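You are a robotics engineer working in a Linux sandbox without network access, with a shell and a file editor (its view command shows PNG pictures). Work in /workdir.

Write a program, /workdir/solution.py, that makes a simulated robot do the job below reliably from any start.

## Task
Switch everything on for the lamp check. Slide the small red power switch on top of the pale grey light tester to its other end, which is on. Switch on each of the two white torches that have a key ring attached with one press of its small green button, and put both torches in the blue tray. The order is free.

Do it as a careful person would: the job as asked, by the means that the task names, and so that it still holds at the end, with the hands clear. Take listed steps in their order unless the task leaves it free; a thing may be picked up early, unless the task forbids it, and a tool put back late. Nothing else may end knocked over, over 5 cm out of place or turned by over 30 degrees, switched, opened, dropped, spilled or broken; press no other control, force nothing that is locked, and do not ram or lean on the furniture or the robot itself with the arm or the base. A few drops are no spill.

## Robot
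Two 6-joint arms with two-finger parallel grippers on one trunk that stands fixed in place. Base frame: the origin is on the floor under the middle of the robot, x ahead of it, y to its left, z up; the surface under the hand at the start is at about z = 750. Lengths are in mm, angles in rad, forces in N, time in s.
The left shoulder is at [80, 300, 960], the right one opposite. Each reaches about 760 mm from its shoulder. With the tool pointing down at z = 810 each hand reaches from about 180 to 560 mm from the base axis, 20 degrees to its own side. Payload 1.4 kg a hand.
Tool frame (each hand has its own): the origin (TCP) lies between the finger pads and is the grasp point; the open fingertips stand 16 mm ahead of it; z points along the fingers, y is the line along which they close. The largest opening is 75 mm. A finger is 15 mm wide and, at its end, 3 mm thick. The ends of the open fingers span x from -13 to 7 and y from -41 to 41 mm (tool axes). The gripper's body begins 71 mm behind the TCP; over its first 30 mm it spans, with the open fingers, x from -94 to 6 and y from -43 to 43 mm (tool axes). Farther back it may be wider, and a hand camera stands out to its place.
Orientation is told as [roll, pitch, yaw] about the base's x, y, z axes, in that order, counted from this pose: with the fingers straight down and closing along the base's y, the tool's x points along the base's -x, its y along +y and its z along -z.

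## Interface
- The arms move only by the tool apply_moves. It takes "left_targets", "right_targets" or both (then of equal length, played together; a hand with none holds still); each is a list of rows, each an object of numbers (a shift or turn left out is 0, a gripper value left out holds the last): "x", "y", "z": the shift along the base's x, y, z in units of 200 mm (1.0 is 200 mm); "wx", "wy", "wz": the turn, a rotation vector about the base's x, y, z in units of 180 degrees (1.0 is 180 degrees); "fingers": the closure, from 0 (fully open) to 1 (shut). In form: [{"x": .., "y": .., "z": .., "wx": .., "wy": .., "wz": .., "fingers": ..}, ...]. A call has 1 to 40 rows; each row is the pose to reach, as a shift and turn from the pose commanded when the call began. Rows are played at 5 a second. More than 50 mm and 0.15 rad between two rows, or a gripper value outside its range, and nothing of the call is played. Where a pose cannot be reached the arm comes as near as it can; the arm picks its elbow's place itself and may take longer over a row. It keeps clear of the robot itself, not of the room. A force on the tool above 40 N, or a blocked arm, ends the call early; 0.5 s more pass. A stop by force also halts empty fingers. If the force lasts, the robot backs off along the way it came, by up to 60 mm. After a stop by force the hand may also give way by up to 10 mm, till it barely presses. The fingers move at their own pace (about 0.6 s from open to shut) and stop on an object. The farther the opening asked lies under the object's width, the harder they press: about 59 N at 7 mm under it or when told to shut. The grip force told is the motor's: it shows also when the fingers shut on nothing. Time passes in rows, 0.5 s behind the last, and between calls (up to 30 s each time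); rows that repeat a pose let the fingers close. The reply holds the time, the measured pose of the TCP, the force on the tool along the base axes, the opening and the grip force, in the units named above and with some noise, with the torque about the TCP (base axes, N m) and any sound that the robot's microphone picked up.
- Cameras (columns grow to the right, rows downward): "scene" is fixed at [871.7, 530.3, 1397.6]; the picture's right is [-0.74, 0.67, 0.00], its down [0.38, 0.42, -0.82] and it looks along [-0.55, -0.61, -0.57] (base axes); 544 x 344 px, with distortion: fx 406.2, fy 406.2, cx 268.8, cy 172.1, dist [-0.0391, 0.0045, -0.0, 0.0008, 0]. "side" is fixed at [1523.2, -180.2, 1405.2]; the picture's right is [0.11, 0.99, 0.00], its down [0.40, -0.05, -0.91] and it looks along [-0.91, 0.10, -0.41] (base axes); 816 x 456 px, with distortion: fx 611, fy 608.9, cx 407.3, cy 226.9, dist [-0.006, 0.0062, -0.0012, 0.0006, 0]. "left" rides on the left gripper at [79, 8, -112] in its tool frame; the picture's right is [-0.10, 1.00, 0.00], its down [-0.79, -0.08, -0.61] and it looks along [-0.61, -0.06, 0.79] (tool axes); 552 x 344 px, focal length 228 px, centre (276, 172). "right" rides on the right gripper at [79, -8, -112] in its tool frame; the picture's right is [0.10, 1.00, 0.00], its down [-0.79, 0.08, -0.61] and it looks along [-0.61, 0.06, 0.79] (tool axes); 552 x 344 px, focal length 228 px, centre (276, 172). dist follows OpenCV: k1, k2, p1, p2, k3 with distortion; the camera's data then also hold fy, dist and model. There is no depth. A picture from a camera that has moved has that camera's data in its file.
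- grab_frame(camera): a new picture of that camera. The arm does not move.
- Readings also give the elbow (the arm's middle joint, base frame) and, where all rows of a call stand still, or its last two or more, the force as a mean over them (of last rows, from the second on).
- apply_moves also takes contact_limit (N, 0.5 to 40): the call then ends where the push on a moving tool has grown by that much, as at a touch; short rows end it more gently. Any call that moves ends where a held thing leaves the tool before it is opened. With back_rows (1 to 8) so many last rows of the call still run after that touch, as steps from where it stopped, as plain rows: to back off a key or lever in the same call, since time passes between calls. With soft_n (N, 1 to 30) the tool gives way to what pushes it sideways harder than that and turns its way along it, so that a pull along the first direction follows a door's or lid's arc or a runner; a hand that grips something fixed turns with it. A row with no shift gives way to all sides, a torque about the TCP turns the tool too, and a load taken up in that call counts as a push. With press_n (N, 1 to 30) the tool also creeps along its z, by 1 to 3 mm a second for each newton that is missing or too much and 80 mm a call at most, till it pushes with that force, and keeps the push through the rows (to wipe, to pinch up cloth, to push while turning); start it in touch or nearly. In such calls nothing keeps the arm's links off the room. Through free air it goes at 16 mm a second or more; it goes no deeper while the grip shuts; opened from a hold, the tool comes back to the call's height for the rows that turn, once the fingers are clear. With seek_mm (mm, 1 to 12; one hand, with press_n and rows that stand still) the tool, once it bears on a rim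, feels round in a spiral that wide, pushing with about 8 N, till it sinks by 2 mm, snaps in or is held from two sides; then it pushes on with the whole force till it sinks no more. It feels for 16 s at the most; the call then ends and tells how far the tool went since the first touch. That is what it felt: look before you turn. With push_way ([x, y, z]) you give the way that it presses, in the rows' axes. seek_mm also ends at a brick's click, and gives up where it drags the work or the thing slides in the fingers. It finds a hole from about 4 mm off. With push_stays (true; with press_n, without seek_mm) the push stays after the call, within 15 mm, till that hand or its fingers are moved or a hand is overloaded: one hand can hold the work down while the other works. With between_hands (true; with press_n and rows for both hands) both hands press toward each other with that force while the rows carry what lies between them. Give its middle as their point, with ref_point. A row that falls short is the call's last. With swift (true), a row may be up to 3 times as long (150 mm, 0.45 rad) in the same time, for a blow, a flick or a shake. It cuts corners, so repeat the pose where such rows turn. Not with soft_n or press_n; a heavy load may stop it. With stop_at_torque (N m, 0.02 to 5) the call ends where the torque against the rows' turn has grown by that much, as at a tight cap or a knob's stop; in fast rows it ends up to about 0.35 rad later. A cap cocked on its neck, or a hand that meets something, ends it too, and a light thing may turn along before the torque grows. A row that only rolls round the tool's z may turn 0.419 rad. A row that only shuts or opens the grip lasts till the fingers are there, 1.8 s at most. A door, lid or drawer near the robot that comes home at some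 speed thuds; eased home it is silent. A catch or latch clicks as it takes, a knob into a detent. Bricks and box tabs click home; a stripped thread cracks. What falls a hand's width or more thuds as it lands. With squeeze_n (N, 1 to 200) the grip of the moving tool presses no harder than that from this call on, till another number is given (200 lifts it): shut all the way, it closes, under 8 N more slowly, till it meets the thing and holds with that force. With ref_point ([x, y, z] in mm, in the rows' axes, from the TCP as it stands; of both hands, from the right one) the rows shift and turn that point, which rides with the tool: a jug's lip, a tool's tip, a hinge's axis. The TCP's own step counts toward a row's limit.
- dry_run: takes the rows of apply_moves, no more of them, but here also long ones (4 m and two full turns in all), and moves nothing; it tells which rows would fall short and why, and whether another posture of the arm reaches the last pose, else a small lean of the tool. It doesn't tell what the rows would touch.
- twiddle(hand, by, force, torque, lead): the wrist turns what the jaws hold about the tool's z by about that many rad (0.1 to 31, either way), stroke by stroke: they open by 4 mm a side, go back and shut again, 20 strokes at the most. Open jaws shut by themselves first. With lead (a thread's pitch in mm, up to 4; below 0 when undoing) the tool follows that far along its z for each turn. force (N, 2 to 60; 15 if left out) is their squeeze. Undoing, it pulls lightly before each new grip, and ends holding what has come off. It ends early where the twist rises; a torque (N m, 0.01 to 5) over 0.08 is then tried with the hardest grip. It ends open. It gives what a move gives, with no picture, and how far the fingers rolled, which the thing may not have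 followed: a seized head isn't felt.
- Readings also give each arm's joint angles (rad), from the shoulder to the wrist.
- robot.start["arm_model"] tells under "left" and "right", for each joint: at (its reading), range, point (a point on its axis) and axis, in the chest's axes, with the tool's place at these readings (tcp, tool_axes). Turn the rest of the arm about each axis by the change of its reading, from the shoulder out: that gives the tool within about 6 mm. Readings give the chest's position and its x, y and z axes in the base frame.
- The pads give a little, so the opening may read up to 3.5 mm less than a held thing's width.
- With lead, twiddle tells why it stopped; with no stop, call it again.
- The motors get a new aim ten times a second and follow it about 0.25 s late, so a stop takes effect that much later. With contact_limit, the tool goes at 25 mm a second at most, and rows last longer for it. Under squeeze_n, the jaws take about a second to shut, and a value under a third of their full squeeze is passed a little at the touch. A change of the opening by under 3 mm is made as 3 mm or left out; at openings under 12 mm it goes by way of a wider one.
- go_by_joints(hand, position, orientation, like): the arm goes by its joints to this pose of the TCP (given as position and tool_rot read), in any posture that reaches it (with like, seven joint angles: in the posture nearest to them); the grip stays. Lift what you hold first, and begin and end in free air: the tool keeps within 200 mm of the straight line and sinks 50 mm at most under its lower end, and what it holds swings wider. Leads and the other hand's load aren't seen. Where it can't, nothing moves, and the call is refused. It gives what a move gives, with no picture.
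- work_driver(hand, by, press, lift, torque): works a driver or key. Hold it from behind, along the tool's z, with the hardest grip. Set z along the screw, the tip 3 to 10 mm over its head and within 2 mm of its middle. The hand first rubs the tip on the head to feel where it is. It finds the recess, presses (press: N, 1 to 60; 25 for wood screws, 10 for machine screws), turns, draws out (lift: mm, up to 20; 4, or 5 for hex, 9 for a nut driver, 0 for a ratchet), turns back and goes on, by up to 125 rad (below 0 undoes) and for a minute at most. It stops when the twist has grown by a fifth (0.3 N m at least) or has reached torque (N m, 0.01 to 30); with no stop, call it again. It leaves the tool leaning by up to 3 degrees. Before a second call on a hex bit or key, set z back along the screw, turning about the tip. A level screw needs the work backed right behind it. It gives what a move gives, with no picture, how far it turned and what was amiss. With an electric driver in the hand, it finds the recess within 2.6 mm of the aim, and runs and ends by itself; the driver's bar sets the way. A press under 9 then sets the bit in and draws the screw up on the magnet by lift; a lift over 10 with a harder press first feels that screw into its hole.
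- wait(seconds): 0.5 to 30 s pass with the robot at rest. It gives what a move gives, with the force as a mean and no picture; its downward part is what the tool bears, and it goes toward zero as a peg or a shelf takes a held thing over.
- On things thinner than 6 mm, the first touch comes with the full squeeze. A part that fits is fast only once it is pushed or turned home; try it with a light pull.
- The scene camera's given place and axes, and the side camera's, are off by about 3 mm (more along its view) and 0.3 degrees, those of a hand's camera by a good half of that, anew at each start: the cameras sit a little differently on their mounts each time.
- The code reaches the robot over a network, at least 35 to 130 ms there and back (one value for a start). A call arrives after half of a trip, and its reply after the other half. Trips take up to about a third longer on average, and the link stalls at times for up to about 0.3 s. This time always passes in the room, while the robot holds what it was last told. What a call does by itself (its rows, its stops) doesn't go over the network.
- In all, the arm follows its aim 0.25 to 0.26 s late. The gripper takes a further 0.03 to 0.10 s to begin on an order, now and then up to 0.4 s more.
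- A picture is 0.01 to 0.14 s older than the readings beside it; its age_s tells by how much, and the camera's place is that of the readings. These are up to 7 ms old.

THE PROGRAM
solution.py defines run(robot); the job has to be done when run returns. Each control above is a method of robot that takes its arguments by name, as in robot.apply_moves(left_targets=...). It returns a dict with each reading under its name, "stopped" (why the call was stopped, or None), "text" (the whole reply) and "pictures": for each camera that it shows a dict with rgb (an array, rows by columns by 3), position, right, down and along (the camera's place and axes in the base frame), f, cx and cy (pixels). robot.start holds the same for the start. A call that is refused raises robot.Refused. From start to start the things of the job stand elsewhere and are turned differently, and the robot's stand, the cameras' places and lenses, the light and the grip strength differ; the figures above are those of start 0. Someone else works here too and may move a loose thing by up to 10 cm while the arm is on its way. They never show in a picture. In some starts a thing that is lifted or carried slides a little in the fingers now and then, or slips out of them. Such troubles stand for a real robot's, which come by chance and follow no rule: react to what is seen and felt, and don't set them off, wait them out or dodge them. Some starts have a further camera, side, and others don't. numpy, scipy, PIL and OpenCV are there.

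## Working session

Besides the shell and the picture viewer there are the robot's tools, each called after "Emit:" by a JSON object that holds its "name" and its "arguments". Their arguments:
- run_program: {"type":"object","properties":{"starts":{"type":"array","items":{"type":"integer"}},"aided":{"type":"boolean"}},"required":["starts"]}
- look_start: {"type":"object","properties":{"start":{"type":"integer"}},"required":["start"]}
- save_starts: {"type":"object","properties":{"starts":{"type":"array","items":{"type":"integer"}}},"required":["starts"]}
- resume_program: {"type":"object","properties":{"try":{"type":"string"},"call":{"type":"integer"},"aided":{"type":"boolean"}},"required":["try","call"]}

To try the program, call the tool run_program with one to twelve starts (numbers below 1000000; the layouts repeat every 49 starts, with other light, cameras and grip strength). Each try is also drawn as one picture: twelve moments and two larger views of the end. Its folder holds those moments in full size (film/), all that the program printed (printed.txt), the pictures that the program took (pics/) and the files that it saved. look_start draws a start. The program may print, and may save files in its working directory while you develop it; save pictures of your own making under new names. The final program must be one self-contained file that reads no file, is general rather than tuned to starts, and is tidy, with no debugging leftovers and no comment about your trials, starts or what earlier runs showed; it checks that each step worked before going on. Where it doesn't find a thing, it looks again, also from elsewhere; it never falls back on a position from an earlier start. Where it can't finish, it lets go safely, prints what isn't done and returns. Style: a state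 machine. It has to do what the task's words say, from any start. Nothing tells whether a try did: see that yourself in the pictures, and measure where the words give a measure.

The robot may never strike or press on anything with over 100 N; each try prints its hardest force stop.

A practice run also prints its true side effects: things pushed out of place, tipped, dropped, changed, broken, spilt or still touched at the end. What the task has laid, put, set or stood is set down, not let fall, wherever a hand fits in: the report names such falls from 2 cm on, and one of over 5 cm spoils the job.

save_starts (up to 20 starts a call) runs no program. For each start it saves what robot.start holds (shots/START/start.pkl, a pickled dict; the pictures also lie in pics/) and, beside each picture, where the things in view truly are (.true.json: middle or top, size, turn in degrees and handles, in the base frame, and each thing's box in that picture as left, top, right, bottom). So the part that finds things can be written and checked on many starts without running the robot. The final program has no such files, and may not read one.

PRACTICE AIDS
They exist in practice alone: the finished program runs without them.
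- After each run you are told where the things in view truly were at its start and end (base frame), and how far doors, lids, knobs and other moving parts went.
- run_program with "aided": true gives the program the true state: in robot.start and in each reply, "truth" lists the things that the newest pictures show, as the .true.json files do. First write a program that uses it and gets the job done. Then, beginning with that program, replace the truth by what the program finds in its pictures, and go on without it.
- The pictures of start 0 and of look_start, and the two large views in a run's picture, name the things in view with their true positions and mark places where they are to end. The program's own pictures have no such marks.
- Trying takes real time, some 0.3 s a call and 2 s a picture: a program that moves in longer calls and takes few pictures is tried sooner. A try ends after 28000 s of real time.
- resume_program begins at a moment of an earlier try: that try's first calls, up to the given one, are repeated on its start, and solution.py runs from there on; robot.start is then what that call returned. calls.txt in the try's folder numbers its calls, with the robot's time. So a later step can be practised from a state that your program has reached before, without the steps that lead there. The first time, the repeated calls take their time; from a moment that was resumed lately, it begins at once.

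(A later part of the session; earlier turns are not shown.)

```bash
cd /workdir; cat src/30_hand.py src/40_things.py
```

```text
# ---------------------------------------------------------------- the gripper in its own camera

FULL_OPENING = 75.0
# Edges of a finger as the hand camera sees them: tool x, distance outward from the pad, tool z.
FINGER_INNER = np.array([[4.4, -0.1, 14.7], [-5.1, 0.0, 15.0], [-12.6, 0.3, 7.7], [-20.1, 0.5, -0.3],
                         [-27.1, 0.8, -9.6], [-33.1, 1.2, -16.3]])
FINGER_OUTER = np.array([[5.4, 4.0, 11.7], [4.4, 5.5, 7.7], [3.9, 6.8, 2.7], [3.9, 7.7, -2.3],
                         [5.2, 7.8, -9.0], [7.4, 9.4, -19.9], [7.9, 12.0, -27.3], [8.5, 15.7, -37.8]])
FINGER_ROOT = np.array([[9.0, 24.0, -55.0], [9.0, 0.0, -55.0], [-50.0, 2.0, -45.0], [-50.0, 24.0, -55.0]])


def finger(edge, sign, opening):
    return (edge + [0, opening / 2, 0]) * [1, sign, 1]


class Mount:
    """Where a hand's camera sits in the tool frame, refined from the fingers' outline."""

    SHIFTS = np.arange(-12, 12.01, 0.25)

    def __init__(self, hand):
        s = SIDE[hand]
        self.nominal = np.array([79.0, 8.0 * s, -112.0])
        self.c = self.nominal
        axes = [[-0.0975 * s, 0.9952, 0], [-0.7869, -0.077 * s, -0.6122], [-0.6093, -0.0597 * s, 0.7907]]
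        self.R = Rotation.from_matrix(np.array(axes).T).as_matrix()
        self.evidence = []

    def learn(self, view):
        """Takes in a picture with the fingers fully open."""
        view = view.placed(self.nominal, self.R)
        points, normals = [], []
        for sign in (-1, 1):
            for edge, outward in ((FINGER_INNER, -sign), (FINGER_OUTER, sign)):
                corners = finger(edge, sign, FULL_OPENING)
                for a, b in zip(corners, corners[1:]):
                    du, dv = view.project(b) - view.project(a)
                    points += [a + (b - a) * t for t in (0.125, 0.375, 0.625, 0.875)]
                    normals += [np.array([dv, -du]) * np.sign(dv) * outward / math.hypot(du, dv)] * 4
        points, normals = np.array(points), np.array(normals)
        uv = view.project(points)
        colours = sample(blur(np.sqrt(view.rgb.astype(np.float32)), 0.7),
                         uv[:, None] + normals[:, None] * self.SHIFTS[:, None])
        step = np.linalg.norm(np.roll(colours, -3, 1) - np.roll(colours, 3, 1), axis=2)
        step[:, :3] = step[:, -3:] = 0
        edge = np.maximum(step - np.maximum.reduce([np.roll(step, k, 1) for k in (12, 16, 20)]), 0)
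        self.evidence.append(edge / (edge.max(1, keepdims=True) + 0.5))
        edge, rows = np.mean(self.evidence, 0), np.arange(len(points))
        J = np.stack([((view.placed(self.nominal + e, self.R).project(points) - uv) * normals).sum(1)
                      for e in np.eye(3)])
        best = np.zeros(3)
        for span, pitch in ((5.0, 0.5), (0.8, 0.1)):
            line = np.arange(-span, span + 0.01, pitch)
            trials = best + np.stack(np.meshgrid(line, line, line), -1).reshape(-1, 3)
            k = np.clip((trials @ J - self.SHIFTS[0]) / 0.25, 0, len(self.SHIFTS) - 1.01)
            i = k.astype(int)
            score = (edge[rows, i] * (i + 1 - k) + edge[rows, i + 1] * (k - i)).mean(1)
            best = trials[np.argmax(score - 0.0005 * (trials ** 2).sum(1))]
        self.c = self.nominal + best

    def view(self, picture, p, R, opening):
        """The picture as taken from the tool pose (p, R)."""
        view = View(picture).placed(self.c, self.R)
        hidden = np.zeros(view.hidden.shape, np.uint8)
        for sign in (-1, 1):
            corners = view.project(finger(np.vstack([FINGER_INNER, FINGER_OUTER, FINGER_ROOT]), sign, opening))
            cv2.fillConvexPoly(hidden, cv2.convexHull(corners.round().astype(np.int32)), 1)
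        body = [[x, y, z] for x, z in ((5, -58), (-40, -100)) for y in (-opening / 2 - 24, opening / 2 + 24)]
        cv2.fillConvexPoly(hidden, cv2.convexHull(view.project(body).round().astype(np.int32)), 1)
        view.hidden = grow(hidden, 2)
        return view.placed(p + R @ self.c, R @ self.R)

    def tool_pose(self, view):
        R = view.R @ self.R.T
        return view.c - R @ self.c, R


# ---------------------------------------------------------------- the things and how they look

def paleness(view):
    light = view.rgb.min(2).astype(np.float32)
    uv = view.project(WORK_AREA)
    bench = sample(light, uv)[view.shows(uv)]
    dark = np.clip(np.percentile(bench, 20), 40, 75) if len(bench) else 55
    return np.clip((np.sqrt(light / dark) - 1.05) / 0.85, 0, 1) * np.clip(1.3 - 1.6 * blueness(view), 0, 1)


def blueness(view):
    r, g, b = np.moveaxis(view.rgb.astype(np.float32), -1, 0)
    return np.clip((b - (r + g) / 2 - 20) / 55, 0, 1)


def redness(view):
    r, g, b = np.moveaxis(view.rgb.astype(np.float32), -1, 0)
    return np.clip((r - np.maximum(g, b) - 10) / 100, 0, 1)


def silhouette(rings_uv, shape):
    mask = np.zeros(shape, np.uint8)
    for pair in zip(rings_uv, rings_uv[1:]):
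        cv2.fillConvexPoly(mask, cv2.convexHull((np.vstack(pair) * 16).astype(np.int32)), 1, shift=4)
    return mask


def rectangle(x0, x1, half_width, z, corner=1.0):
    """Eighty points round a level rectangle with rounded corners."""
    points = []
    corners = [(x1 - corner, half_width - corner), (x0 + corner, half_width - corner),
               (x0 + corner, corner - half_width), (x1 - corner, corner - half_width)]
    for i, (a, b) in enumerate(zip(corners, corners[1:] + corners[:1])):
        angles = (i + np.r_[0.33, 0.67, np.ones(18)]) * math.pi / 2
        middles = np.vstack([a, a, np.linspace(a, b, 18)])
        points.append(np.c_[middles, np.full(20, z)] + corner * heading(angles))
    return np.vstack(points)


class Shape:
    """A solid given by a row of cross-sections, and the colour in which it stands out."""

    def __init__(self, rings, colour, coarse=np.s_[:, ::2]):
        self.rings, self.colour = np.array(rings), colour
        self.coarse = self.rings[coarse]
        self.radius = norm(self.rings[..., :2]).max()
        self.middle = (self.rings[..., 2].min() + self.rings[..., 2].max()) / 2

    def search(self, view, near, radius):
        """Poses near a point at which the silhouette matches the picture, best first."""
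        step, half = self.radius / 22, 44
        n = half + math.ceil(radius / step)
        middle = near + self.middle * UP
        grid = plane_grid(near[0] - n * step, near[1] - n * step, 2 * n + 1, 2 * n + 1, step, middle[2])
        uv = view.project(grid)
        image = np.where(view.shows(uv), sample(view.feature(self.colour), uv), 0.4).astype(np.float32)
        ray = middle - view.c
        found = []
        for yaw in np.radians(np.arange(0, 360, 10)):
            rays = Thing(self, near, yaw).place(self.coarse) - view.c
            flat = rays * (ray[2] / np.minimum(rays[..., 2:], -1)) - ray
            inside = silhouette(flat[..., 1::-1] / step + half, (2 * half + 1,) * 2) > 0
            rim = grow(inside, 4) & ~inside
            template = inside / max(inside.sum(), 1) - rim / max(rim.sum(), 1)
            _, best, _, (j, i) = cv2.minMaxLoc(cv2.matchTemplate(image, template.astype(np.float32), cv2.TM_CCORR))
            found.append((best, Thing(self, grid[i + half, j + half] - self.middle * UP, yaw)))
        return [thing for score, thing in sorted(found, key=lambda item: -item[0]) if score > 0.15]

    def match(self, view, near, radius):
        """The best fitting pose near a point, and the best one facing the other way."""
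        found = self.search(view, near, radius)
        reverse = [t for t in found if abs(wrap(t.yaw - found[0].yaw)) > 2 and norm(t.p - found[0].p) < 20]
        widest = 0.18 * self.radius / view.pixel_size(near)
        searches = [pixels for pixels in (24, 14) if pixels < 1.4 * widest] + [7, 4, 2]
        return sorted((t.track([view], searches) for t in found[:1] + reverse[:1]), key=lambda t: -t.fit)


class Thing:
    """A shape at a place on a level surface; `fit` is the share of its outline last confirmed."""

    def __init__(self, shape, p, yaw, fit=0.0):
        self.shape, self.p, self.yaw, self.fit = shape, np.array(p, float), yaw, fit

    def place(self, points):
        return np.asarray(points, float) @ rot_z(self.yaw).T + self.p

    def local(self, points):
        return (points - self.p) @ rot_z(self.yaw)

    def shifted(self, d):
        return Thing(self.shape, self.p + [d[0], d[1], 0], self.yaw + d[2] / self.shape.radius)

    def outline(self, view):
        """The shape's points that lie on its outline in this view, and the outline's normals."""
        uv = view.project(self.place(self.shape.rings))
        # For the points far outside the picture, their ring's most central one stands in.
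        out = norm(uv - view.centre)
        uv = np.where((out > 600)[..., None], uv[np.arange(len(uv)), out.argmin(1)][:, None], uv)
        scale = min(4.0, 700 / np.ptp(uv, axis=(0, 1)).max())
        fine = scale * (uv - uv.min((0, 1))) + 12
        mask = silhouette(fine, (int(fine[..., 1].max()) + 12, int(fine[..., 0].max()) + 12))
        u, v = np.moveaxis(fine.round().astype(int), -1, 0)
        on = (cv2.distanceTransform(mask, cv2.DIST_L2, 5)[v, u] < 1.5) & (out <= 600)
        dv, du = np.gradient(blur(mask, 5))
        normals = -np.stack([du[v, u], dv[v, u]], -1)[on]
        return self.shape.rings[on], normals / (norm(normals)[:, None] + 1e-9)

    def edges(self, view, search):
        """Outline points with an edge near them, their normals, the edges, and how many were sought."""
        if view.shows(view.project(self.place(self.shape.coarse))).mean() < 0.25:
            return np.zeros((0, 3)), np.zeros((0, 2)), np.zeros((0, 2)), 0
        points, normals = self.outline(view)
        uv = view.project(self.place(points))
        t = np.arange(-search - 0.75, search + 0.76, 0.25)
        profile = sample(view.feature(self.shape.colour), uv[:, None] + normals[:, None] * t[:, None])
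        drop = profile[:, :-6] - profile[:, 6:]
        k = drop.argmax(1)
        edges = uv + normals * t[3:-3][k][:, None]
        visible = view.shows(uv, 3)
        found = visible & view.shows(edges) & (drop.max(1) > 0.06) & (k > 0) & (k < drop.shape[1] - 1)
        return points[found], normals[found], edges[found], max(visible.sum(), 0.6 * len(points))

    def track(self, views, searches=(7, 4, 2)):
        """The pose nearby at which the outline fits the pictures."""
        thing = self
        for search in searches:
            seen = [(view, *thing.edges(view, search)) for view in views]
            if sum(len(item[1]) for item in seen) < 15:
                return Thing(self.shape, self.p, self.yaw)

            def misses(d):
                return np.concatenate([dot(view.project(thing.shifted(d).place(points)) - edges, normals)
                                       for view, points, normals, edges, _ in seen])

            best = least_squares(lambda d: np.r_[misses(d), 0.05 * d], np.zeros(3),
                                 loss="cauchy", f_scale=search / 4).x
            share = (np.abs(misses(best)) < 1.2).sum() / sum(item[4] for item in seen)
            thing = thing.shifted(best)
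        thing.fit = share
        return thing

    def contrast(self, view):
        """How well the silhouette stands out in a view, and how much that view counts."""
        uv = view.project(self.place(self.shape.coarse))
        if view.shows(uv).mean() < 0.3:
            return 0.0, 0.0
        inside = silhouette(uv, view.hidden.shape) > 0
        rim = grow(inside, max(2, round(math.sqrt(inside.sum()) / 8))) & ~inside & ~view.hidden
        image = view.feature(self.shape.colour)
        inside &= ~view.hidden
        if not inside.any() or not rim.any():
            return 0.0, 0.0
        return image[inside].mean() - image[rim].mean(), view.shows(uv).mean() ** 2 / view.pixel_size(self.p)


def torch_shape(side):
    """A torch lying flat, head at +x, with its button on the right (side 1) or on the left (-1)."""
    sections = np.array([  # x, left, right, half height, thickest at
        [-31.5, 3.2, -1.2, 3.7, 0.8], [-30, 8.5, -7.1, 5.5, 0.7], [-27, 12.4, -10.9, 8.1, 0.6],
        [-23, 15.1, -13.7, 10.4, 0.7], [-18, 16.3, -15.5, 12.7, 2.2], [-12, 16.4, -16.4, 14.2, 3.3],
        [-6, 16.4, -16.3, 14.4, 3.4], [0, 16.0, -15.4, 13.4, 3.3], [4, 15.4, -14.1, 11.1, 3.1],
        [8, 13.0, -12.7, 8.3, 3.1], [11, 12.7, -8.8, 10.7, 2.6], [14, 13.7, -9.8, 11.6, 2.4],
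        [18, 14.7, -10.7, 12.5, 2.3], [24, 15.0, -11.0, 13.0, 2.3], [31.5, 15.2, -11.2, 13.2, 2.3]])
    xs, t = np.linspace(-31.5, 31.5, 43), np.linspace(0, 2 * math.pi, 48, endpoint=False)
    left, right, half, thickest = [np.interp(xs, sections[:, 0], column)[:, None] for column in sections.T[1:]]
    y = thickest + np.where(np.cos(t) > 0, left - thickest, thickest - right) * np.cos(t)
    rings = np.stack([xs[:, None] + 0 * y, y, half * np.sin(t)], -1) @ euler("YX", rad(-2.5), rad(-10)).T
    return Shape(rings * [1, side, 1] + TORCH_AXIS * UP, paleness, np.s_[::3, ::3])


WORK_AREA = plane_grid(300, -360, 36, 72, 10, BENCH_Z)
TORCH_AXIS = 12.2
TORCH = {side: torch_shape(side) for side in (1, -1)}
HOUSING_TOP = 62.0
TESTER = Shape([rectangle(-115, 115, 45, z) for z in (0, 8)]
               + [rectangle(39, 113.5, 44, z) for z in (8, 35, HOUSING_TOP)], paleness)
SLIDER = Shape([rectangle(-4, 4, 5.5, z)[::2] for z in (1.3, 4.8, 8.3)], redness)
SLIDER_OFF, SLIDER_TRAVEL = np.array([57.0, -29.0, HOUSING_TOP]), 10.0
TRAY_FLOOR = np.array([86.0, 66.0, 4.0])
TRAY = Shape([rectangle(-89, 89, 69, 0, 8), rectangle(-95, 95, 75, 37, 10), rectangle(-98, 98, 78, 40, 12)], blueness)


def ring_evidence(torch, view):
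    """How clearly a picture shows a key ring lying at the torch's tail (0 to 1)."""
    x, y = combinations(np.arange(-66, -8, 1.25), np.arange(-35, 35, 1.25))
    centres = np.stack([x, y, np.full_like(x, 1.5)], -1)[np.hypot(x + 31, y) < 35][:, None]
    ways = heading(np.linspace(0, 2 * math.pi, 24, endpoint=False))
    blue = blur(np.sqrt(view.rgb[..., 2].astype(np.float32)), 0.5)
    inner, wire, outer = [view.project(torch.place(centres + r * ways)) for r in (6.5, 11, 15.5)]
    ridge = sample(blue, wire) - np.maximum(sample(blue, inner), sample(blue, outer))
    body = grow(silhouette(view.project(torch.place(torch.shape.coarse)), blue.shape), 1).astype(np.float32)
    seen = view.shows(wire) & (sample(body, wire) + sample(body, outer) < 0.5)
    return ((np.clip(ridge, -1, 1) * seen).sum(1) / np.maximum(seen.sum(1), 17)).max()


def slot_evidence(torch, view):
    """Above 0 if the dark slot, and with it the button, is on the torch's right; a view from the side tells nothing."""
    _, aside, above = torch.local(view.c)
    if abs(aside) > 0.4 * above:
        return 0.0
    light = view.rgb[..., 1].astype(np.float32)
    right, left = [sample(light, view.project(torch.place(plane_grid(-16, y, 13, 5, 1, 24)))).mean() for y in (-8, 4)]
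    return (left - right) / (left + right)


def find(shape, views, most):
    """Poses at which the views together show the shape, each with a `score` and its `support`, best first."""
    step = shape.radius / 8
    grid = plane_grid(150, -620, round(660 / step), round(1240 / step), step, BENCH_Z + shape.middle)
    total, weight = 0.0, 1e-6
    for view in views:
        uv = view.project(grid)
        share = view.shows(uv) / view.pixel_size(grid)
        total, weight = total + share * sample(view.feature(shape.colour), uv), weight + share
    blobs = blur(total / weight, 2.5) - blur(total / weight, 7)
    reach = np.minimum(*[norm((grid - shoulder(hand))[..., :2]) for hand in SIDE])
    peaks = (blobs == cv2.dilate(blobs, np.ones((7, 7)))) & (blobs > 0.08) & (reach < 750)
    found = []
    for seed in grid[peaks][np.argsort(-blobs[peaks])][:most]:
        around = seed + 0.8 * shape.radius * heading(np.arange(12) * math.pi / 6)
        ranked = sorted(views, key=lambda v: -v.shows(v.project(around)).mean() ** 3 / v.pixel_size(seed))
        for view in ranked[:3]:
            for thing in shape.match(view, seed - shape.middle * UP, 0.6 * shape.radius):
                contrasts, weights = np.array([thing.contrast(v) for v in views]).T
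                thing.support = thing.fit * (contrasts @ weights)
                thing.score = thing.support / (weights.sum() + 1e-9)
                found.append(thing)
    return sorted(found, key=lambda thing: -thing.score)


def relocate(thing, view, radius=0):
    """The thing's pose in a new picture, sought within a radius if it has moved; None if it is not there.

    A picture taken at a flat angle, or with the thing partly hidden, can only confirm a pose.
    """
    ray = thing.p + thing.shape.middle * UP - view.c
    shown = view.shows(view.project(thing.place(thing.shape.coarse))).mean()
    pose = max(thing.track([view]), thing.track([view], (3, 2)), key=lambda t: t.fit)
    if not radius and (-ray[2] < 0.55 * norm(ray) or shown < 0.7):
        return thing if shown < 0.5 or pose.fit > 0.45 or thing.contrast(view)[0] > 0.08 else None
    if radius and (pose.fit < 0.8 or pose.contrast(view)[0] < 0.4):
        pose = max([pose] + thing.shape.match(view, thing.p, radius),
                   key=lambda t: t.fit * t.contrast(view)[0] * (1.15 if t is pose else 1))
    return pose if pose.fit > 0.45 and pose.contrast(view)[0] > 0.2 else None


def find_slider(tester, view):
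    """The red slider on a tester and how far it is from its off end, or None."""
    found = SLIDER.search(view, tester.place(SLIDER_OFF + [SLIDER_TRAVEL / 2, 0, 0]), 16)
    slider = found and Thing(SLIDER, found[0].p, tester.yaw).track([view], (3, 2))
    if not slider or slider.contrast(view)[0] < 0.25:
        return None
    slider.yaw, slider.travel = tester.yaw, (tester.local(slider.p) - SLIDER_OFF)[0]
    return slider


def find_tester(views):
    for tester in find(TESTER, views, 4)[:6]:
        tester = tester.track(views, (9, 6, 4, 2))
        if tester.fit > 0.35 and any(find_slider(tester, view) for view in views):
            return tester
    return None


def find_tray(views):
    """The tray goes by support: in one distant view, any blue thing may pass for it."""
    tray = max(find(TRAY, views, 4), key=lambda thing: thing.support, default=None)
    return tray.track(views, (4, 2)) if tray and tray.score > 0.45 else None


def in_tray(torch, tray):
    return tray is not None and (np.abs(tray.local(torch.p)[:2]) < TRAY_FLOOR[:2] - 5).all()


def find_torches(views, tray, known):
    """Up to two torches with a key ring. One in the tray, or near where one was known, may hide its ring."""
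    torches = []
    for torch in find(TORCH[1], views, 24):
        if len(torches) == 2 or torch.score < 0.28:
            break
        if any(norm(torch.p - other.p) < 28 for other in torches):
            continue
        ring = max([ring_evidence(torch, view) for view in views if view.pixel_size(torch.p) < 2.4], default=0)
        expected = any(norm(torch.p - other.pose.p) < 130 for other in known)
        print('      cand', torch.p.round(0), round(math.degrees(wrap(torch.yaw))), round(torch.score, 2), round(ring, 2), expected) #DEV
        if in_tray(torch, tray):
            torch.p[2] += TRAY_FLOOR[2]
            torches.append(torch)
        elif (ring > 0.45 and torch.score + ring > 1.05) or (expected and torch.score > 0.4):
            torches.append(torch)
    return torches
```

```bash
cd /workdir; cat src/50_terrain.py src/60_arm.py
```

```text
# ---------------------------------------------------------------- what stands in the way

SPOT_YAWS = np.radians(np.arange(0, 360, 15))


def gripper_points(opening):
    """Points all over the fingers, and a little under the gripper's body and its camera, in the tool frame."""
    front = polyline(np.vstack([FINGER_INNER, [[-55, 1.5, -40], [-97, 2, -58]]]), 6)
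    back = polyline(np.vstack([FINGER_OUTER, [[9, 24, -55]]]), 6)
    thickness = np.interp(-front[:, 2], [-15, -8, 9, 38, 55], [3, 5.5, 8, 16, 24])
    edges = np.vstack([front, front + np.outer(thickness, [0, 1, 0]), back, back * [1, 0, 1]])
    half = max(opening / 2 + 24, 45)
    plate = combinations(np.linspace(-97, 8, 10), np.linspace(-half, half, 10), [-55.0])
    camera = combinations([20, 35, 50, 65, 78, 91, 104], [-22, -11, 0, 11, 22], [-100.0])
    return np.vstack([finger(edges, 1, opening), finger(edges, -1, opening),
                      np.stack(plate, -1), np.stack(camera, -1)])


class Terrain:
    """The height of the bench and of what stands on it, as a map."""

    STEP = 3.0
    GRID = plane_grid(60, -660, 270, 440, STEP, BENCH_Z)

    def __init__(self, heights):
        self.heights = np.array(heights, np.float32)
        self.widened = {}

    def cells(self, points):
        index = (np.asarray(points)[..., :2] - self.GRID[0, 0, :2]) / self.STEP
        return np.clip(index.round().astype(np.int32), 0, np.array(self.heights.shape, np.int32) - 1)

    def set_level(self, points, height=None):
        """Puts the area that the points span at this height; by default a little over the highest of them."""
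        height = points[..., 2].max() + 5 if height is None else height
        cells = np.ascontiguousarray(self.cells(points).reshape(-1, 2)[:, ::-1])
        cv2.fillConvexPoly(self.heights, cv2.convexHull(cells), float(height))

    def at(self, values, points):
        return values[tuple(np.moveaxis(self.cells(points), -1, 0))]

    def clearance(self, p, R, points, margin):
        """For tool poses, the least height of the points over anything within margin of them."""
        if margin not in self.widened:
            size = 2 * round(margin / self.STEP) + 1
            self.widened[margin] = cv2.dilate(self.heights, cv2.getStructuringElement(cv2.MORPH_ELLIPSE, (size, size)))
        placed = p[..., None, :] + points @ np.swapaxes(R, -1, -2)
        return (placed[..., 2] - self.at(self.widened[margin], placed)).min(-1)


class Scene:
    """What a survey found: the things of the job, the loose clutter and the bench's extent."""

    def __init__(self, views, bench, known=()):
        views = [view for view in views if view]
        self.tester, self.tray = find_tester(views), find_tray(views)
        self.torches = [Torch(pose) for pose in find_torches(views, self.tray, known)]
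        self.inherit(known)
        grid = Terrain.GRID + 4 * UP
        least = np.full(grid.shape[:2], 2.0)
        for view in views:
            uv = view.project(grid)
            least = np.where(view.shows(uv), np.minimum(least, sample(view.feature(paleness), uv)), least)
        self.clutter = Terrain(np.where(grow((least > 0.35) & (least < 2), 1), BENCH_Z + 18, BENCH_Z))
        for torch in self.torches:
            self.clutter.set_level(torch.pose.place(rectangle(-34, 34, 18, 0)), BENCH_Z)
        for thing in filter(None, (self.tester, self.tray)):
            self.clutter.set_level(thing.place(thing.shape.rings * 1.03), BENCH_Z)
        ink = (bench.total / (bench.weight + 1e-6))[::2, ::2]
        self.printed = blur(ink * ink, 5) > 0.04 ** 2

    def inherit(self, known):
        """Carries over what was known of each torch from the nearest one of an earlier survey."""
        pairs = sorted(((new, old) for new in self.torches for old in known),
                       key=lambda pair: norm(pair[0].pose.p - pair[1].pose.p))
        while pairs:
            new, old = pairs[0]
            new.lit, new.strokes = old.lit, old.strokes
            pairs = [pair for pair in pairs if pair[0] is not new and pair[1] is not old]

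    def masked(self, view):
        """The view without the pixels that the tester's housing covers."""
        view = copy.copy(view)
        housing = self.tester.place(TESTER.rings[2:]) if self.tester else np.zeros((0, 0, 3))
        ahead = housing[(housing - view.c) @ view.R[:, 2] > 15]
        if len(ahead) > 2:
            view.hidden = view.hidden | grow(silhouette([view.project(ahead)] * 2, view.hidden.shape), 2)
        return view

    def move_tray(self, tray):
        """Takes in the tray's new pose, with the torches in it, and tells how far its rim has moved."""
        old, self.tray = self.tray, tray
        tray.yaw = old.yaw + wrap(2 * (tray.yaw - old.yaw)) / 2
        for torch in self.torches:
            if in_tray(torch.pose, old):
                torch.pose = Thing(torch.pose.shape, tray.place(old.local(torch.pose.p)),
                                   torch.pose.yaw + tray.yaw - old.yaw)
        return norm(tray.place(TRAY.coarse) - old.place(TRAY.coarse)).max()

    def terrain(self, without=None, clutter=True):
        terrain = Terrain(self.clutter.heights if clutter else Terrain.GRID[..., 2])
        if self.tray:
            terrain.set_level(self.tray.place(TRAY.rings))
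            x, y, z = TRAY_FLOOR
            terrain.set_level(self.tray.place(rectangle(2 - x, x - 2, y - 2, 0)), BENCH_Z + z)
        for torch in self.torches:
            if torch is not without:
                terrain.set_level(torch.pose.place(torch.pose.shape.coarse))
        if self.tester and without is not self.tester:
            terrain.set_level(self.tester.place(TESTER.rings[:2]), BENCH_Z + 18)
            terrain.set_level(self.tester.place(TESTER.rings[2:]))
            terrain.set_level(self.tester.place(SLIDER.rings + SLIDER_OFF))
        return terrain

    def room(self, torch, points):
        """How far the bench is free round these points, apart from the torch."""
        terrain = self.terrain(without=torch)
        free = self.printed & (terrain.heights <= BENCH_Z)
        return Terrain.STEP * terrain.at(cv2.distanceTransform(free.astype(np.uint8), cv2.DIST_L2, 5), points)

    def stations(self, torch):
        """Spots (x, y, z, yaw) on the free bench where a torch may be laid, and the room round each."""
        spots = np.stack(combinations(np.arange(250, 600, 25), np.arange(-300, 301, 25), [BENCH_Z], SPOT_YAWS), -1)
        room = self.room(torch, spots)
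        return spots[room > 42], room[room > 42]

    def slots(self):
        """Spots in the two halves of the tray, and how far each leaves the ring from the walls."""
        x, y, z, yaw = combinations([-46, -36, 36, 46], [-22, 0, 22], [TRAY_FLOOR[2]], SPOT_YAWS)
        middles = np.stack([x, y, z], -1)
        room = (TRAY_FLOOR - np.abs(middles - 50 * heading(yaw)))[:, :2].min(1)
        return np.c_[self.tray.place(middles), yaw + self.tray.yaw], room


class Torch:
    """What is known of a torch: its pose, its button's side, whether it is lit and how often that was tried."""

    def __init__(self, pose):
        self.pose, self.side, self.lit, self.strokes = pose, 1, False, 0

    def turn_over(self):
        self.side = -self.side
        self.pose = Thing(TORCH[self.side], self.pose.p, self.pose.yaw)

    def spot(self):
        return np.r_[self.pose.p, self.pose.yaw]


# ---------------------------------------------------------------- the arms

HOVER = 55.0


class Trouble(Exception):
    """A step did not work."""


class Arm:
    """One arm with its camera. Poses given to it and told by it are true poses."""

    FRICTION = np.array([2.0, 8.0, 3.0, 1.5, 1.5, 3.0]) * 1e-3
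    STIFFNESS = np.array([80.0, 80.0, 80.0, 10.0, 10.0, 10.0]) * 1e3
    FLEX = 0.22

    def __init__(self, robot, hand, bench):
        self.robot, self.hand, self.bench = robot, hand, bench
        self.mount = Mount(hand)
        self.reply = robot.start
        self.aim = self.reading()
        self.shift, self.twist = np.zeros(3), np.eye(3)
        self.home = self.reading()
        self.clicks = 0

    def reading(self):
        roll, pitch, yaw = self.reply[self.hand + "_tool_rot"]
        return np.array(self.reply[self.hand + "_position"], float), euler("ZYX", yaw, pitch, roll) @ TOOL_DOWN

    def pose(self):
        p, R = self.reading()
        return p + self.shift, self.twist @ R

    def as_read(self, p, R):
        return np.asarray(p, float) - self.shift, self.twist.T @ R

    def opening(self):
        return self.reply[self.hand + "_width"]

    def view_of(self, picture):
        if self.opening() > FULL_OPENING - 0.5 and len(self.mount.evidence) < 8:
            self.mount.learn(View(picture))
        return self.mount.view(picture, *self.pose(), self.opening())

    def trust(self, view):
        """Takes a located view as the hand's true pose."""
        (p, R), (read_p, read_R) = self.mount.tool_pose(view), self.reading()
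        self.shift, self.twist = p - read_p, R @ read_R.T

    def look(self):
        """A new picture, which also corrects the hand's pose if the bench's print confirms it."""
        view = self.view_of(self.robot.grab_frame(camera=self.hand)["pictures"][self.hand])
        for spread, search in (((6.0, 0.03), 24), ((10.0, 0.08), 48)):
            located = self.bench.locate(view, spread, search)
            # The print repeats, so a match far from where the joints put the hand is a false one.
            if located and norm(self.mount.tool_pose(located)[0] - self.reading()[0]) < 38:
                self.trust(located)
                self.bench.add(located)
                return located
        return view

    def ease(self, p, R):
        """The margin of joints and trunk at poses and on the way down to them, up to a comfortable one."""
        p, R = self.as_read(p, R)
        margins = [joint_margin(self.hand, p, R), joint_margin(self.hand, p + HOVER * UP, R),
                   (trunk_room(p, R) - 20) / 100]
        return np.where(p[..., 1] * SIDE[self.hand] > -150, np.minimum(np.min(margins, 0), 0.3), -1.0)

    def play(self, aims, opening=None, **options):
        """Plays a list of aims, which are poses as read."""
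        while aims:
            p0, R0 = self.aim
            rows = []
            for p, R in aims[:40]:
                turn = to_rotvec(R @ R0.T)
                if rows and norm(turn) > 2.0:
                    break
                row = dict(zip(("x", "y", "z", "wx", "wy", "wz"), np.r_[(p - p0) / 200, turn / math.pi].tolist()))
                if opening is not None:
                    row["fingers"] = float(np.clip(1 - opening / FULL_OPENING, 0, 1))
                rows.append(row)
            self.reply = self.robot.apply_moves(**{self.hand + "_targets": rows}, **options)
            self.clicks += "click" in self.reply["text"]
            if self.reply["stopped"]:
                self.aim = self.reading()
                raise Trouble(f"the {self.hand} arm was stopped: {self.reply['stopped']}")
            if "out of reach" in self.reply["text"]:
                self.aim = self.reading()
                self.stay()
                raise Trouble(f"the {self.hand} arm fell short of a pose")
            self.aim, aims = aims[len(rows) - 1], aims[len(rows):]

    def stay(self):
        """Commands the present pose outright, so that the aim is known again."""
        position, orientation, like = (self.reply[f"{self.hand}_{name}"]
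                                       for name in ("position", "tool_rot", "joint angles"))
        with contextlib.suppress(self.robot.Refused):
            reply = self.robot.go_by_joints(hand=self.hand, position=position, orientation=orientation, like=like)
            self.aim, self.reply = self.reading(), reply

    def rows_through(self, aims, step, hold=2):
        """Short enough steps from the present aim through these ones."""
        rows = [self.aim]
        for p, R in aims:
            p0, R0 = rows[-1]
            turn = to_rotvec(R @ R0.T)
            n = max(1, math.ceil(norm(p - p0) / step), math.ceil(norm(turn) / 0.12))
            rows += [(p0 + (p - p0) * i / n, from_rotvec(turn * i / n) @ R0) for i in range(1, n + 1)]
        return rows[1:] + rows[-1:] * hold

    def within_reach(self, p, R):
        p = p - np.minimum(trunk_room(p, R), 0)[..., None] * heading(0.0)
        return forward(self.hand, np.clip(inverse(self.hand, p, R), JOINT_LOW - 0.06, JOINT_HIGH + 0.03))

    def line(self, p, R, step=15, **options):
        self.play(self.rows_through([self.within_reach(*self.as_read(p, R))], step), **options)

    def rise(self, height):
        p, R = self.pose()
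        self.line(p + height * UP, R)

    def travel(self, p, R, terrain, points, gap, step=35, low=False):
        """Goes to a pose, or as far above it as keeps the points `gap` over the terrain all the way.

        With `low` it goes no higher than that either.
        """
        q0, q1 = inverse(self.hand, *self.aim), inverse(self.hand, *self.as_read(p, R))
        P, A = forward(self.hand, np.linspace(q0, q1, 9))
        turn = norm(to_rotvec(A[1:] @ np.swapaxes(A[:-1], 1, 2))).max()
        count = math.ceil(8 * max(norm(np.diff(P, axis=0)).max() / (0.7 * step), turn / 0.11, 0.1))
        P, A = forward(self.hand, np.linspace(q0, q1, count + 1))
        heights = P[:, 2] + gap - terrain.clearance(P + self.shift, self.twist @ A, points, 18)
        heights = maximum_filter1d(heights if low else np.maximum(heights, P[:, 2]), 3)
        index = np.arange(count + 1)
        P[:, 2] = (heights - 0.6 * step * np.abs(index[:, None] - index)).max(1)
        aims = list(zip(*self.within_reach(P, A)))
        self.play(self.rows_through(aims[:1] + aims, step))

    def settle(self, p, R, tolerance=0.6, tries=5):
        """Works the joints' friction out of the last millimetres, then lets them rest."""
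        goal = self.as_read(p, R)
        wanted = inverse(self.hand, *goal)
        for _ in range(tries):
            now = self.reading()
            if norm(now[0] - goal[0]) < tolerance and norm(to_rotvec(now[1] @ goal[1].T)) < 0.02:
                break
            q, aimed = inverse(self.hand, *now), inverse(self.hand, *self.aim)
            way = np.sign(wanted - q)
            slack = np.maximum(self.FRICTION - (aimed - q) * way, 0) * (np.abs(wanted - q) > 0.0015)
            lead = np.clip(aimed - q + slack * way, -0.03, 0.03)
            self.play(self.rows_through([forward(self.hand, wanted + lead)], 10))
        self.rest()

    def rest(self):
        self.play(self.rows_through([self.reading()], 8, hold=1))

    def bear(self, pose, force):
        """Leads the aim so far that the soft joints, held at this pose as read, press with this force."""
        q = inverse(self.hand, *pose)
        levers = (forward(self.hand, q + 1e-4 * np.eye(6))[0] - forward(self.hand, q)[0]) / 1e-4
        self.play(self.rows_through([forward(self.hand, q + levers @ force / self.STIFFNESS)], 6, hold=1))
        print('   bear', np.round(force, 1), (self.reading()[0] - pose[0]).round(1), np.degrees(to_rotvec(self.reading()[1] @ pose[1].T)).round(1), 'lead', (self.aim[0] - self.reading()[0]).round(0), self.reply[self.hand + '_ft_force'], self.opening()) #DEV

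    def push(self, way, distance, most, weight):
        """Bears down with `weight` and pushes along a level way, by this distance or with up to `most` N."""
        p, R = self.reading()
        self.bear((p, R), -weight * UP)
        start, force, gone = self.reading()[0], 5.0, 0.0
        while gone - self.FLEX * force < distance and force < most:
            self.bear((p + gone * way, R), force * way - weight * UP)
            step = (self.reading()[0] - start) @ way - gone
            gone, force = gone + step, force + 1.5 * (step < 1.5)
            print('   gone', round(gone, 1), round(gone - self.FLEX * force, 1)) #DEV
        for load in (4 * way - weight / 2 * UP, 2.5 * way):
            self.bear((p + (gone - self.FLEX * force / 2) * way, R), load)
        self.rest()

    def grip(self, opening, force=200, hold=3):
        self.play([self.aim] * hold, opening, squeeze_n=force)


def chart_bench(robot, arms, bench):
    """Starts the bench's map and gives the fixed cameras' views at their refined poses.

    At the start the hands are where they are read, which gives the map its scale and place.
    """
    pictures = robot.start["pictures"]
    fixed = {name: View(pictures[name]) for name in ("scene", "side") if name in pictures}
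    rough = BenchMap()
    for i, view in enumerate(fixed.values()):
        rough.add((i and rough.locate(view, (4.0, 0.007), 30)) or view)
    anchors = []
    for arm in arms:
        view = rough.locate(arm.view_of(pictures[arm.hand]), (10.0, 0.08), 48)
        if view:
            anchors.append((arm, view, *arm.mount.tool_pose(view)))
    turn = np.eye(3)
    if len(anchors) == 2:
        seen, read = anchors[0][2] - anchors[1][2], arms[0].reading()[0] - arms[1].reading()[0]
        turn = rot_z(math.atan2(read[1], read[0]) - math.atan2(seen[1], seen[0]))
    for arm, view, p, R in anchors:
        view = view.placed(arm.reading()[0] + turn @ (view.c - p), turn @ view.R)
        arm.trust(view)
        bench.add(view)
    for name, view in fixed.items():
        located = bench.locate(view, (3.0, 0.005), 24)
        print('chart',name,len(anchors),located and ((located.c-view.c).round(1),np.degrees(to_rotvec(located.R@view.R.T)).round(2))) #DEV
        fixed[name] = located or view
        bench.add(fixed[name])
    return fixed
```

```bash
cd /workdir; cat src/70_plan.py
```

```text
# ---------------------------------------------------------------- choosing how to take and where to put

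PAD, FINGERTIP = np.array([-4.0, 0.0, 7.0]), np.array([4.0, 0.0, 16.0])
LINE_OF_SIGHT = polyline([[79, 0, -112], [25, 0, -15]], 6)
NO_WAY, STEEP = -9.0, 0.25


class Holds:
    """Tool poses in a thing's frame, each with its opening and with a cost for being less sure."""

    def __init__(self, p, R, opening, cost):
        self.p, self.R = p, R
        self.opening, self.cost = np.broadcast_to(opening, p.shape[:-1]), np.broadcast_to(cost, p.shape[:-1])

    def __getitem__(self, index):
        return Holds(self.p[index], self.R[index], self.opening[index], self.cost[index])

    def at(self, spots):
        """The tool poses for things at these spots (x, y, z, yaw)."""
        Z = rot_z(spots[..., 3])
        return spots[..., :3] + turned(Z, self.p), Z @ self.R

    def on(self, thing):
        return self.at(np.r_[thing.p, thing.yaw])


def pinches(middle, opening, floor, pad=PAD, ways=(0, 180), skews=(0,), rolls=(0, -10, 10, -18, 18, -25, 25)):
    """Holds with the fingers' `pad` at `middle` and their tips no lower than `floor`; way 0 closes along y."""
    way, skew, pitch, roll = np.radians(combinations(ways, skews, [-15, 0, 10, 20, 27, 33, 38], rolls))
    R = tool_axes(way + skew, pitch, roll)
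    opening = np.clip(opening + 16 * np.abs(skew) - 14 * np.abs(roll), 0, FULL_OPENING)
    p = middle - turned(R, pad)
    lowest = p[:, 2] + (R[:, 2] @ gripper_points(0).T).min(1) - opening / 2 * np.abs(R[:, 2, 1])
    p[:, 2] += np.maximum(floor * (1 - 1.8 * np.abs(roll)) - lowest, 0)
    return Holds(p, R, opening, 0.1 * np.abs(pitch - 0.1) + 0.5 * np.abs(roll) + 0.4 * np.abs(skew))


def tilt(hold):
    """The sine of the angle by which the line between the fingers slopes."""
    return np.abs(hold.R[..., 2, 1])


def grasps(side):
    """Sets of holds for lifting a torch, the surest first; the later ones serve where it is hemmed in."""
    # A skewed hold turns the finger on the button's side away from the button.
    body = [pinches([-12, 0, TORCH_AXIS], opening, 3.5, skews=-side * np.array([0, 15, 30])) for opening in (50, 43)]
    for holds in body:
        # The upper finger of a tilted hand touches with its tip alone, which has to meet the thickest part.
        holds.p[:, 0] -= 10 * tilt(holds) * holds.R[:, 0, 0]
    head = [pinches([26, 2 * side, TORCH_AXIS], opening, 3.5) for opening in (44, 38)]
    ends = pinches([0, side, TORCH_AXIS], 80, 3.5, ways=(90, 270), rolls=(0, -5, 5, -10, 10))
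    # Leaning toward the tail, the finger there would pass over its low tip.
    return body[0], head[0], body[1], ends[ends.R[:, 0, 2] > -0.1], head[1]


def presses(side):
    """Holds at which closing the fingers pushes the button in, with the torch's other flank as the backing."""
    pitch = np.radians([0, 8, 15])
    p = np.stack([8.7 - 11 * np.tan(pitch), np.full(3, 1.0 * side), np.full(3, 24.0)], -1)
    return Holds(p, tool_axes(rad(8) * side, pitch), 48.0, 0.3 * pitch)


def stroke(torch, hold):
    """The hand's shifts for pushing a torch along its length from a hold at one end."""
    return np.arange(12, 61, 12)[:, None] * heading(torch.yaw + math.pi * (hold.p[0] > 0))


PLAIN_GRASPS = pinches([-12, 0, TORCH_AXIS], 50, 3.5, rolls=[0])
# Fingertips that touched the housing would brake the switch.
SLIDER_GRASPS = pinches([0, 0, 0], 34, 5.2, FINGERTIP, rolls=(0, -10, 10))
NUDGES = {(x, y): pinches([x, y, 6], 0, 4, FINGERTIP * UP, range(0, 360, 20), rolls=range(-45, 46, 15))
          for x in (-46, 46) for y in (-7, 0, 7)}


class Planner:
    """Rates holds and spots for one thing by the joints' margin and the room round the hand."""

    def __init__(self, scene, arms, failed, thing):
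        self.scene, self.arms, self.failed = scene, arms, failed
        self.solid, self.cluttered = scene.terrain(thing, clutter=False), scene.terrain(thing)

    def rate(self, arm, holds, spots, load=np.zeros((0, 3)), bonus=0.0, most=400):
        """A score for each pairing of holds and spots; the room is worked out for the best ones only."""
        p, R = holds.at(spots)
        ease = arm.ease(p, R)
        score = np.where(ease > 0.01, ease - holds.cost + bonus, NO_WAY).ravel()
        order = np.argsort(-score)
        score[order[most:]] = NO_WAY
        openings = np.broadcast_to(holds.opening, ease.shape).ravel()
        best = order[:most][score[order[:most]] > NO_WAY]
        for opening in np.unique(openings[best]):
            some = best[openings[best] == opening]
            pose = p.reshape(-1, 3)[some], R.reshape(-1, 3, 3)[some], np.vstack([gripper_points(opening), load])
            score[some] -= 0.12 * (self.cluttered.clearance(*pose, 3) < -3)
            score[some] -= sum(0.08 * (self.solid.clearance(*pose, margin) < -3) for margin in (9, 15))
            score[some[self.solid.clearance(*pose, 3) < -3]] = NO_WAY
        return score.reshape(ease.shape)

    def ranked(self, holds, spot):
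        """The usable (score, arm, hold) at a spot, best first; a blocked view or a failure counts against one."""
        p, R = holds.at(spot)
        blind = self.solid.clearance(p, R, LINE_OF_SIGHT, 6) < 0
        options = []
        for arm in self.arms:
            scores = self.rate(arm, holds, spot)
            failures = sum((R * axes).sum((1, 2)) > 2.75 for hand, axes in self.failed if hand is arm)
            options += [(score, arm, holds[i]) for i, score in enumerate(scores - 0.4 * blind - 0.15 * failures)
                        if scores[i] > NO_WAY]
        return sorted(options, key=lambda option: -option[0])


class TorchPlanner(Planner):
    """Finds a torch's next step: a press, a move to the tray or to a better spot on the bench, or a nudge."""

    def __init__(self, scene, arms, failed, torch):
        super().__init__(scene, arms, failed, torch)
        self.torch = torch
        self.slots, ring_room = scene.slots()
        self.slot_bonus = 0.6 + 0.004 * np.minimum(ring_room, 12)
        self.stations, room = scene.stations(torch)
        worth = np.max([self.onward(arm) for arm in arms], 0)
        if not torch.lit:
            worth = np.minimum(worth, np.max([self.reach(arm, presses(torch.side)).max(1) for arm in arms], 0))
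        way = norm(self.stations[:, :3] - torch.pose.p)
        self.station_bonus = np.where(worth > 0.02, 1.5 * worth - 0.9, -1.9) + np.minimum(room, 90) / 200 - way / 5000

    def reach(self, arm, holds):
        return arm.ease(*holds.at(self.stations[:, None])) - holds.cost

    def onward(self, arm):
        """For each station, how easily this arm takes a torch from there to the tray."""
        into_tray = [self.rate(arm, hold, self.slots, most=100).max() > NO_WAY for hold in PLAIN_GRASPS]
        return np.minimum(self.reach(arm, PLAIN_GRASPS), np.where(into_tray, 0.3, NO_WAY)).max(1, initial=NO_WAY)

    def destination(self, arm, hold):
        """The best (score, spot) for the torch, held like this."""
        load = (self.torch.pose.shape.coarse[::2, ::2].reshape(-1, 3) - hold.p) @ hold.R
        choices = [(self.stations, self.station_bonus)]
        if self.torch.lit:
            # A tilted hold is too weak for the height of the tray's rim, if there is another way.
            choices.append((self.slots, self.slot_bonus - 1.2 * (tilt(hold) > STEEP)))
        spots, bonus = (np.concatenate(parts) for parts in zip(*choices))
        scores = self.rate(arm, hold, spots, load, bonus, most=120)
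        return (scores.max(), spots[scores.argmax()]) if len(spots) else (NO_WAY, None)

    def press(self):
        options = [] if self.torch.lit or in_tray(self.torch.pose, self.scene.tray) else \
            self.ranked(presses(self.torch.side), self.torch.spot())
        return options[0][1:] if options and options[0][0] > -0.05 else None

    def grasp(self):
        """The arm and hold that lead on best."""
        for holds in grasps(self.torch.side):
            options = self.ranked(holds, self.torch.spot())
            options = [option for arm in self.arms for option in [o for o in options if o[1] is arm][:14]]
            totals = [score + self.destination(arm, hold)[0] for score, arm, hold in options]
            if options and max(totals) > NO_WAY / 2:
                return options[np.argmax(totals)][1:]
        return None

    def nudge(self):
        """The arm and hold for pushing a hemmed-in torch into the open; pushed off centre, it swerves."""
        torch, options = self.torch, []
        beside = Planner(self.scene, self.arms, self.failed, None)
        for (x, y), holds in NUDGES.items():
            goal = torch.pose.place([-x, -2 * y, 0])
            room = min(self.scene.room(torch, goal), 50)
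            for score, arm, hold in beside.ranked(holds, torch.spot())[:20] if room > 12 else []:
                along = self.rate(arm, hold, torch.spot() + stroke(torch.pose, hold) @ np.eye(3, 4)).min()
                if along > NO_WAY:
                    options.append((score + along + room / 25 - goal[0] / 200, arm, hold))
        return max(options, key=lambda option: option[0])[1:] if options else None
```

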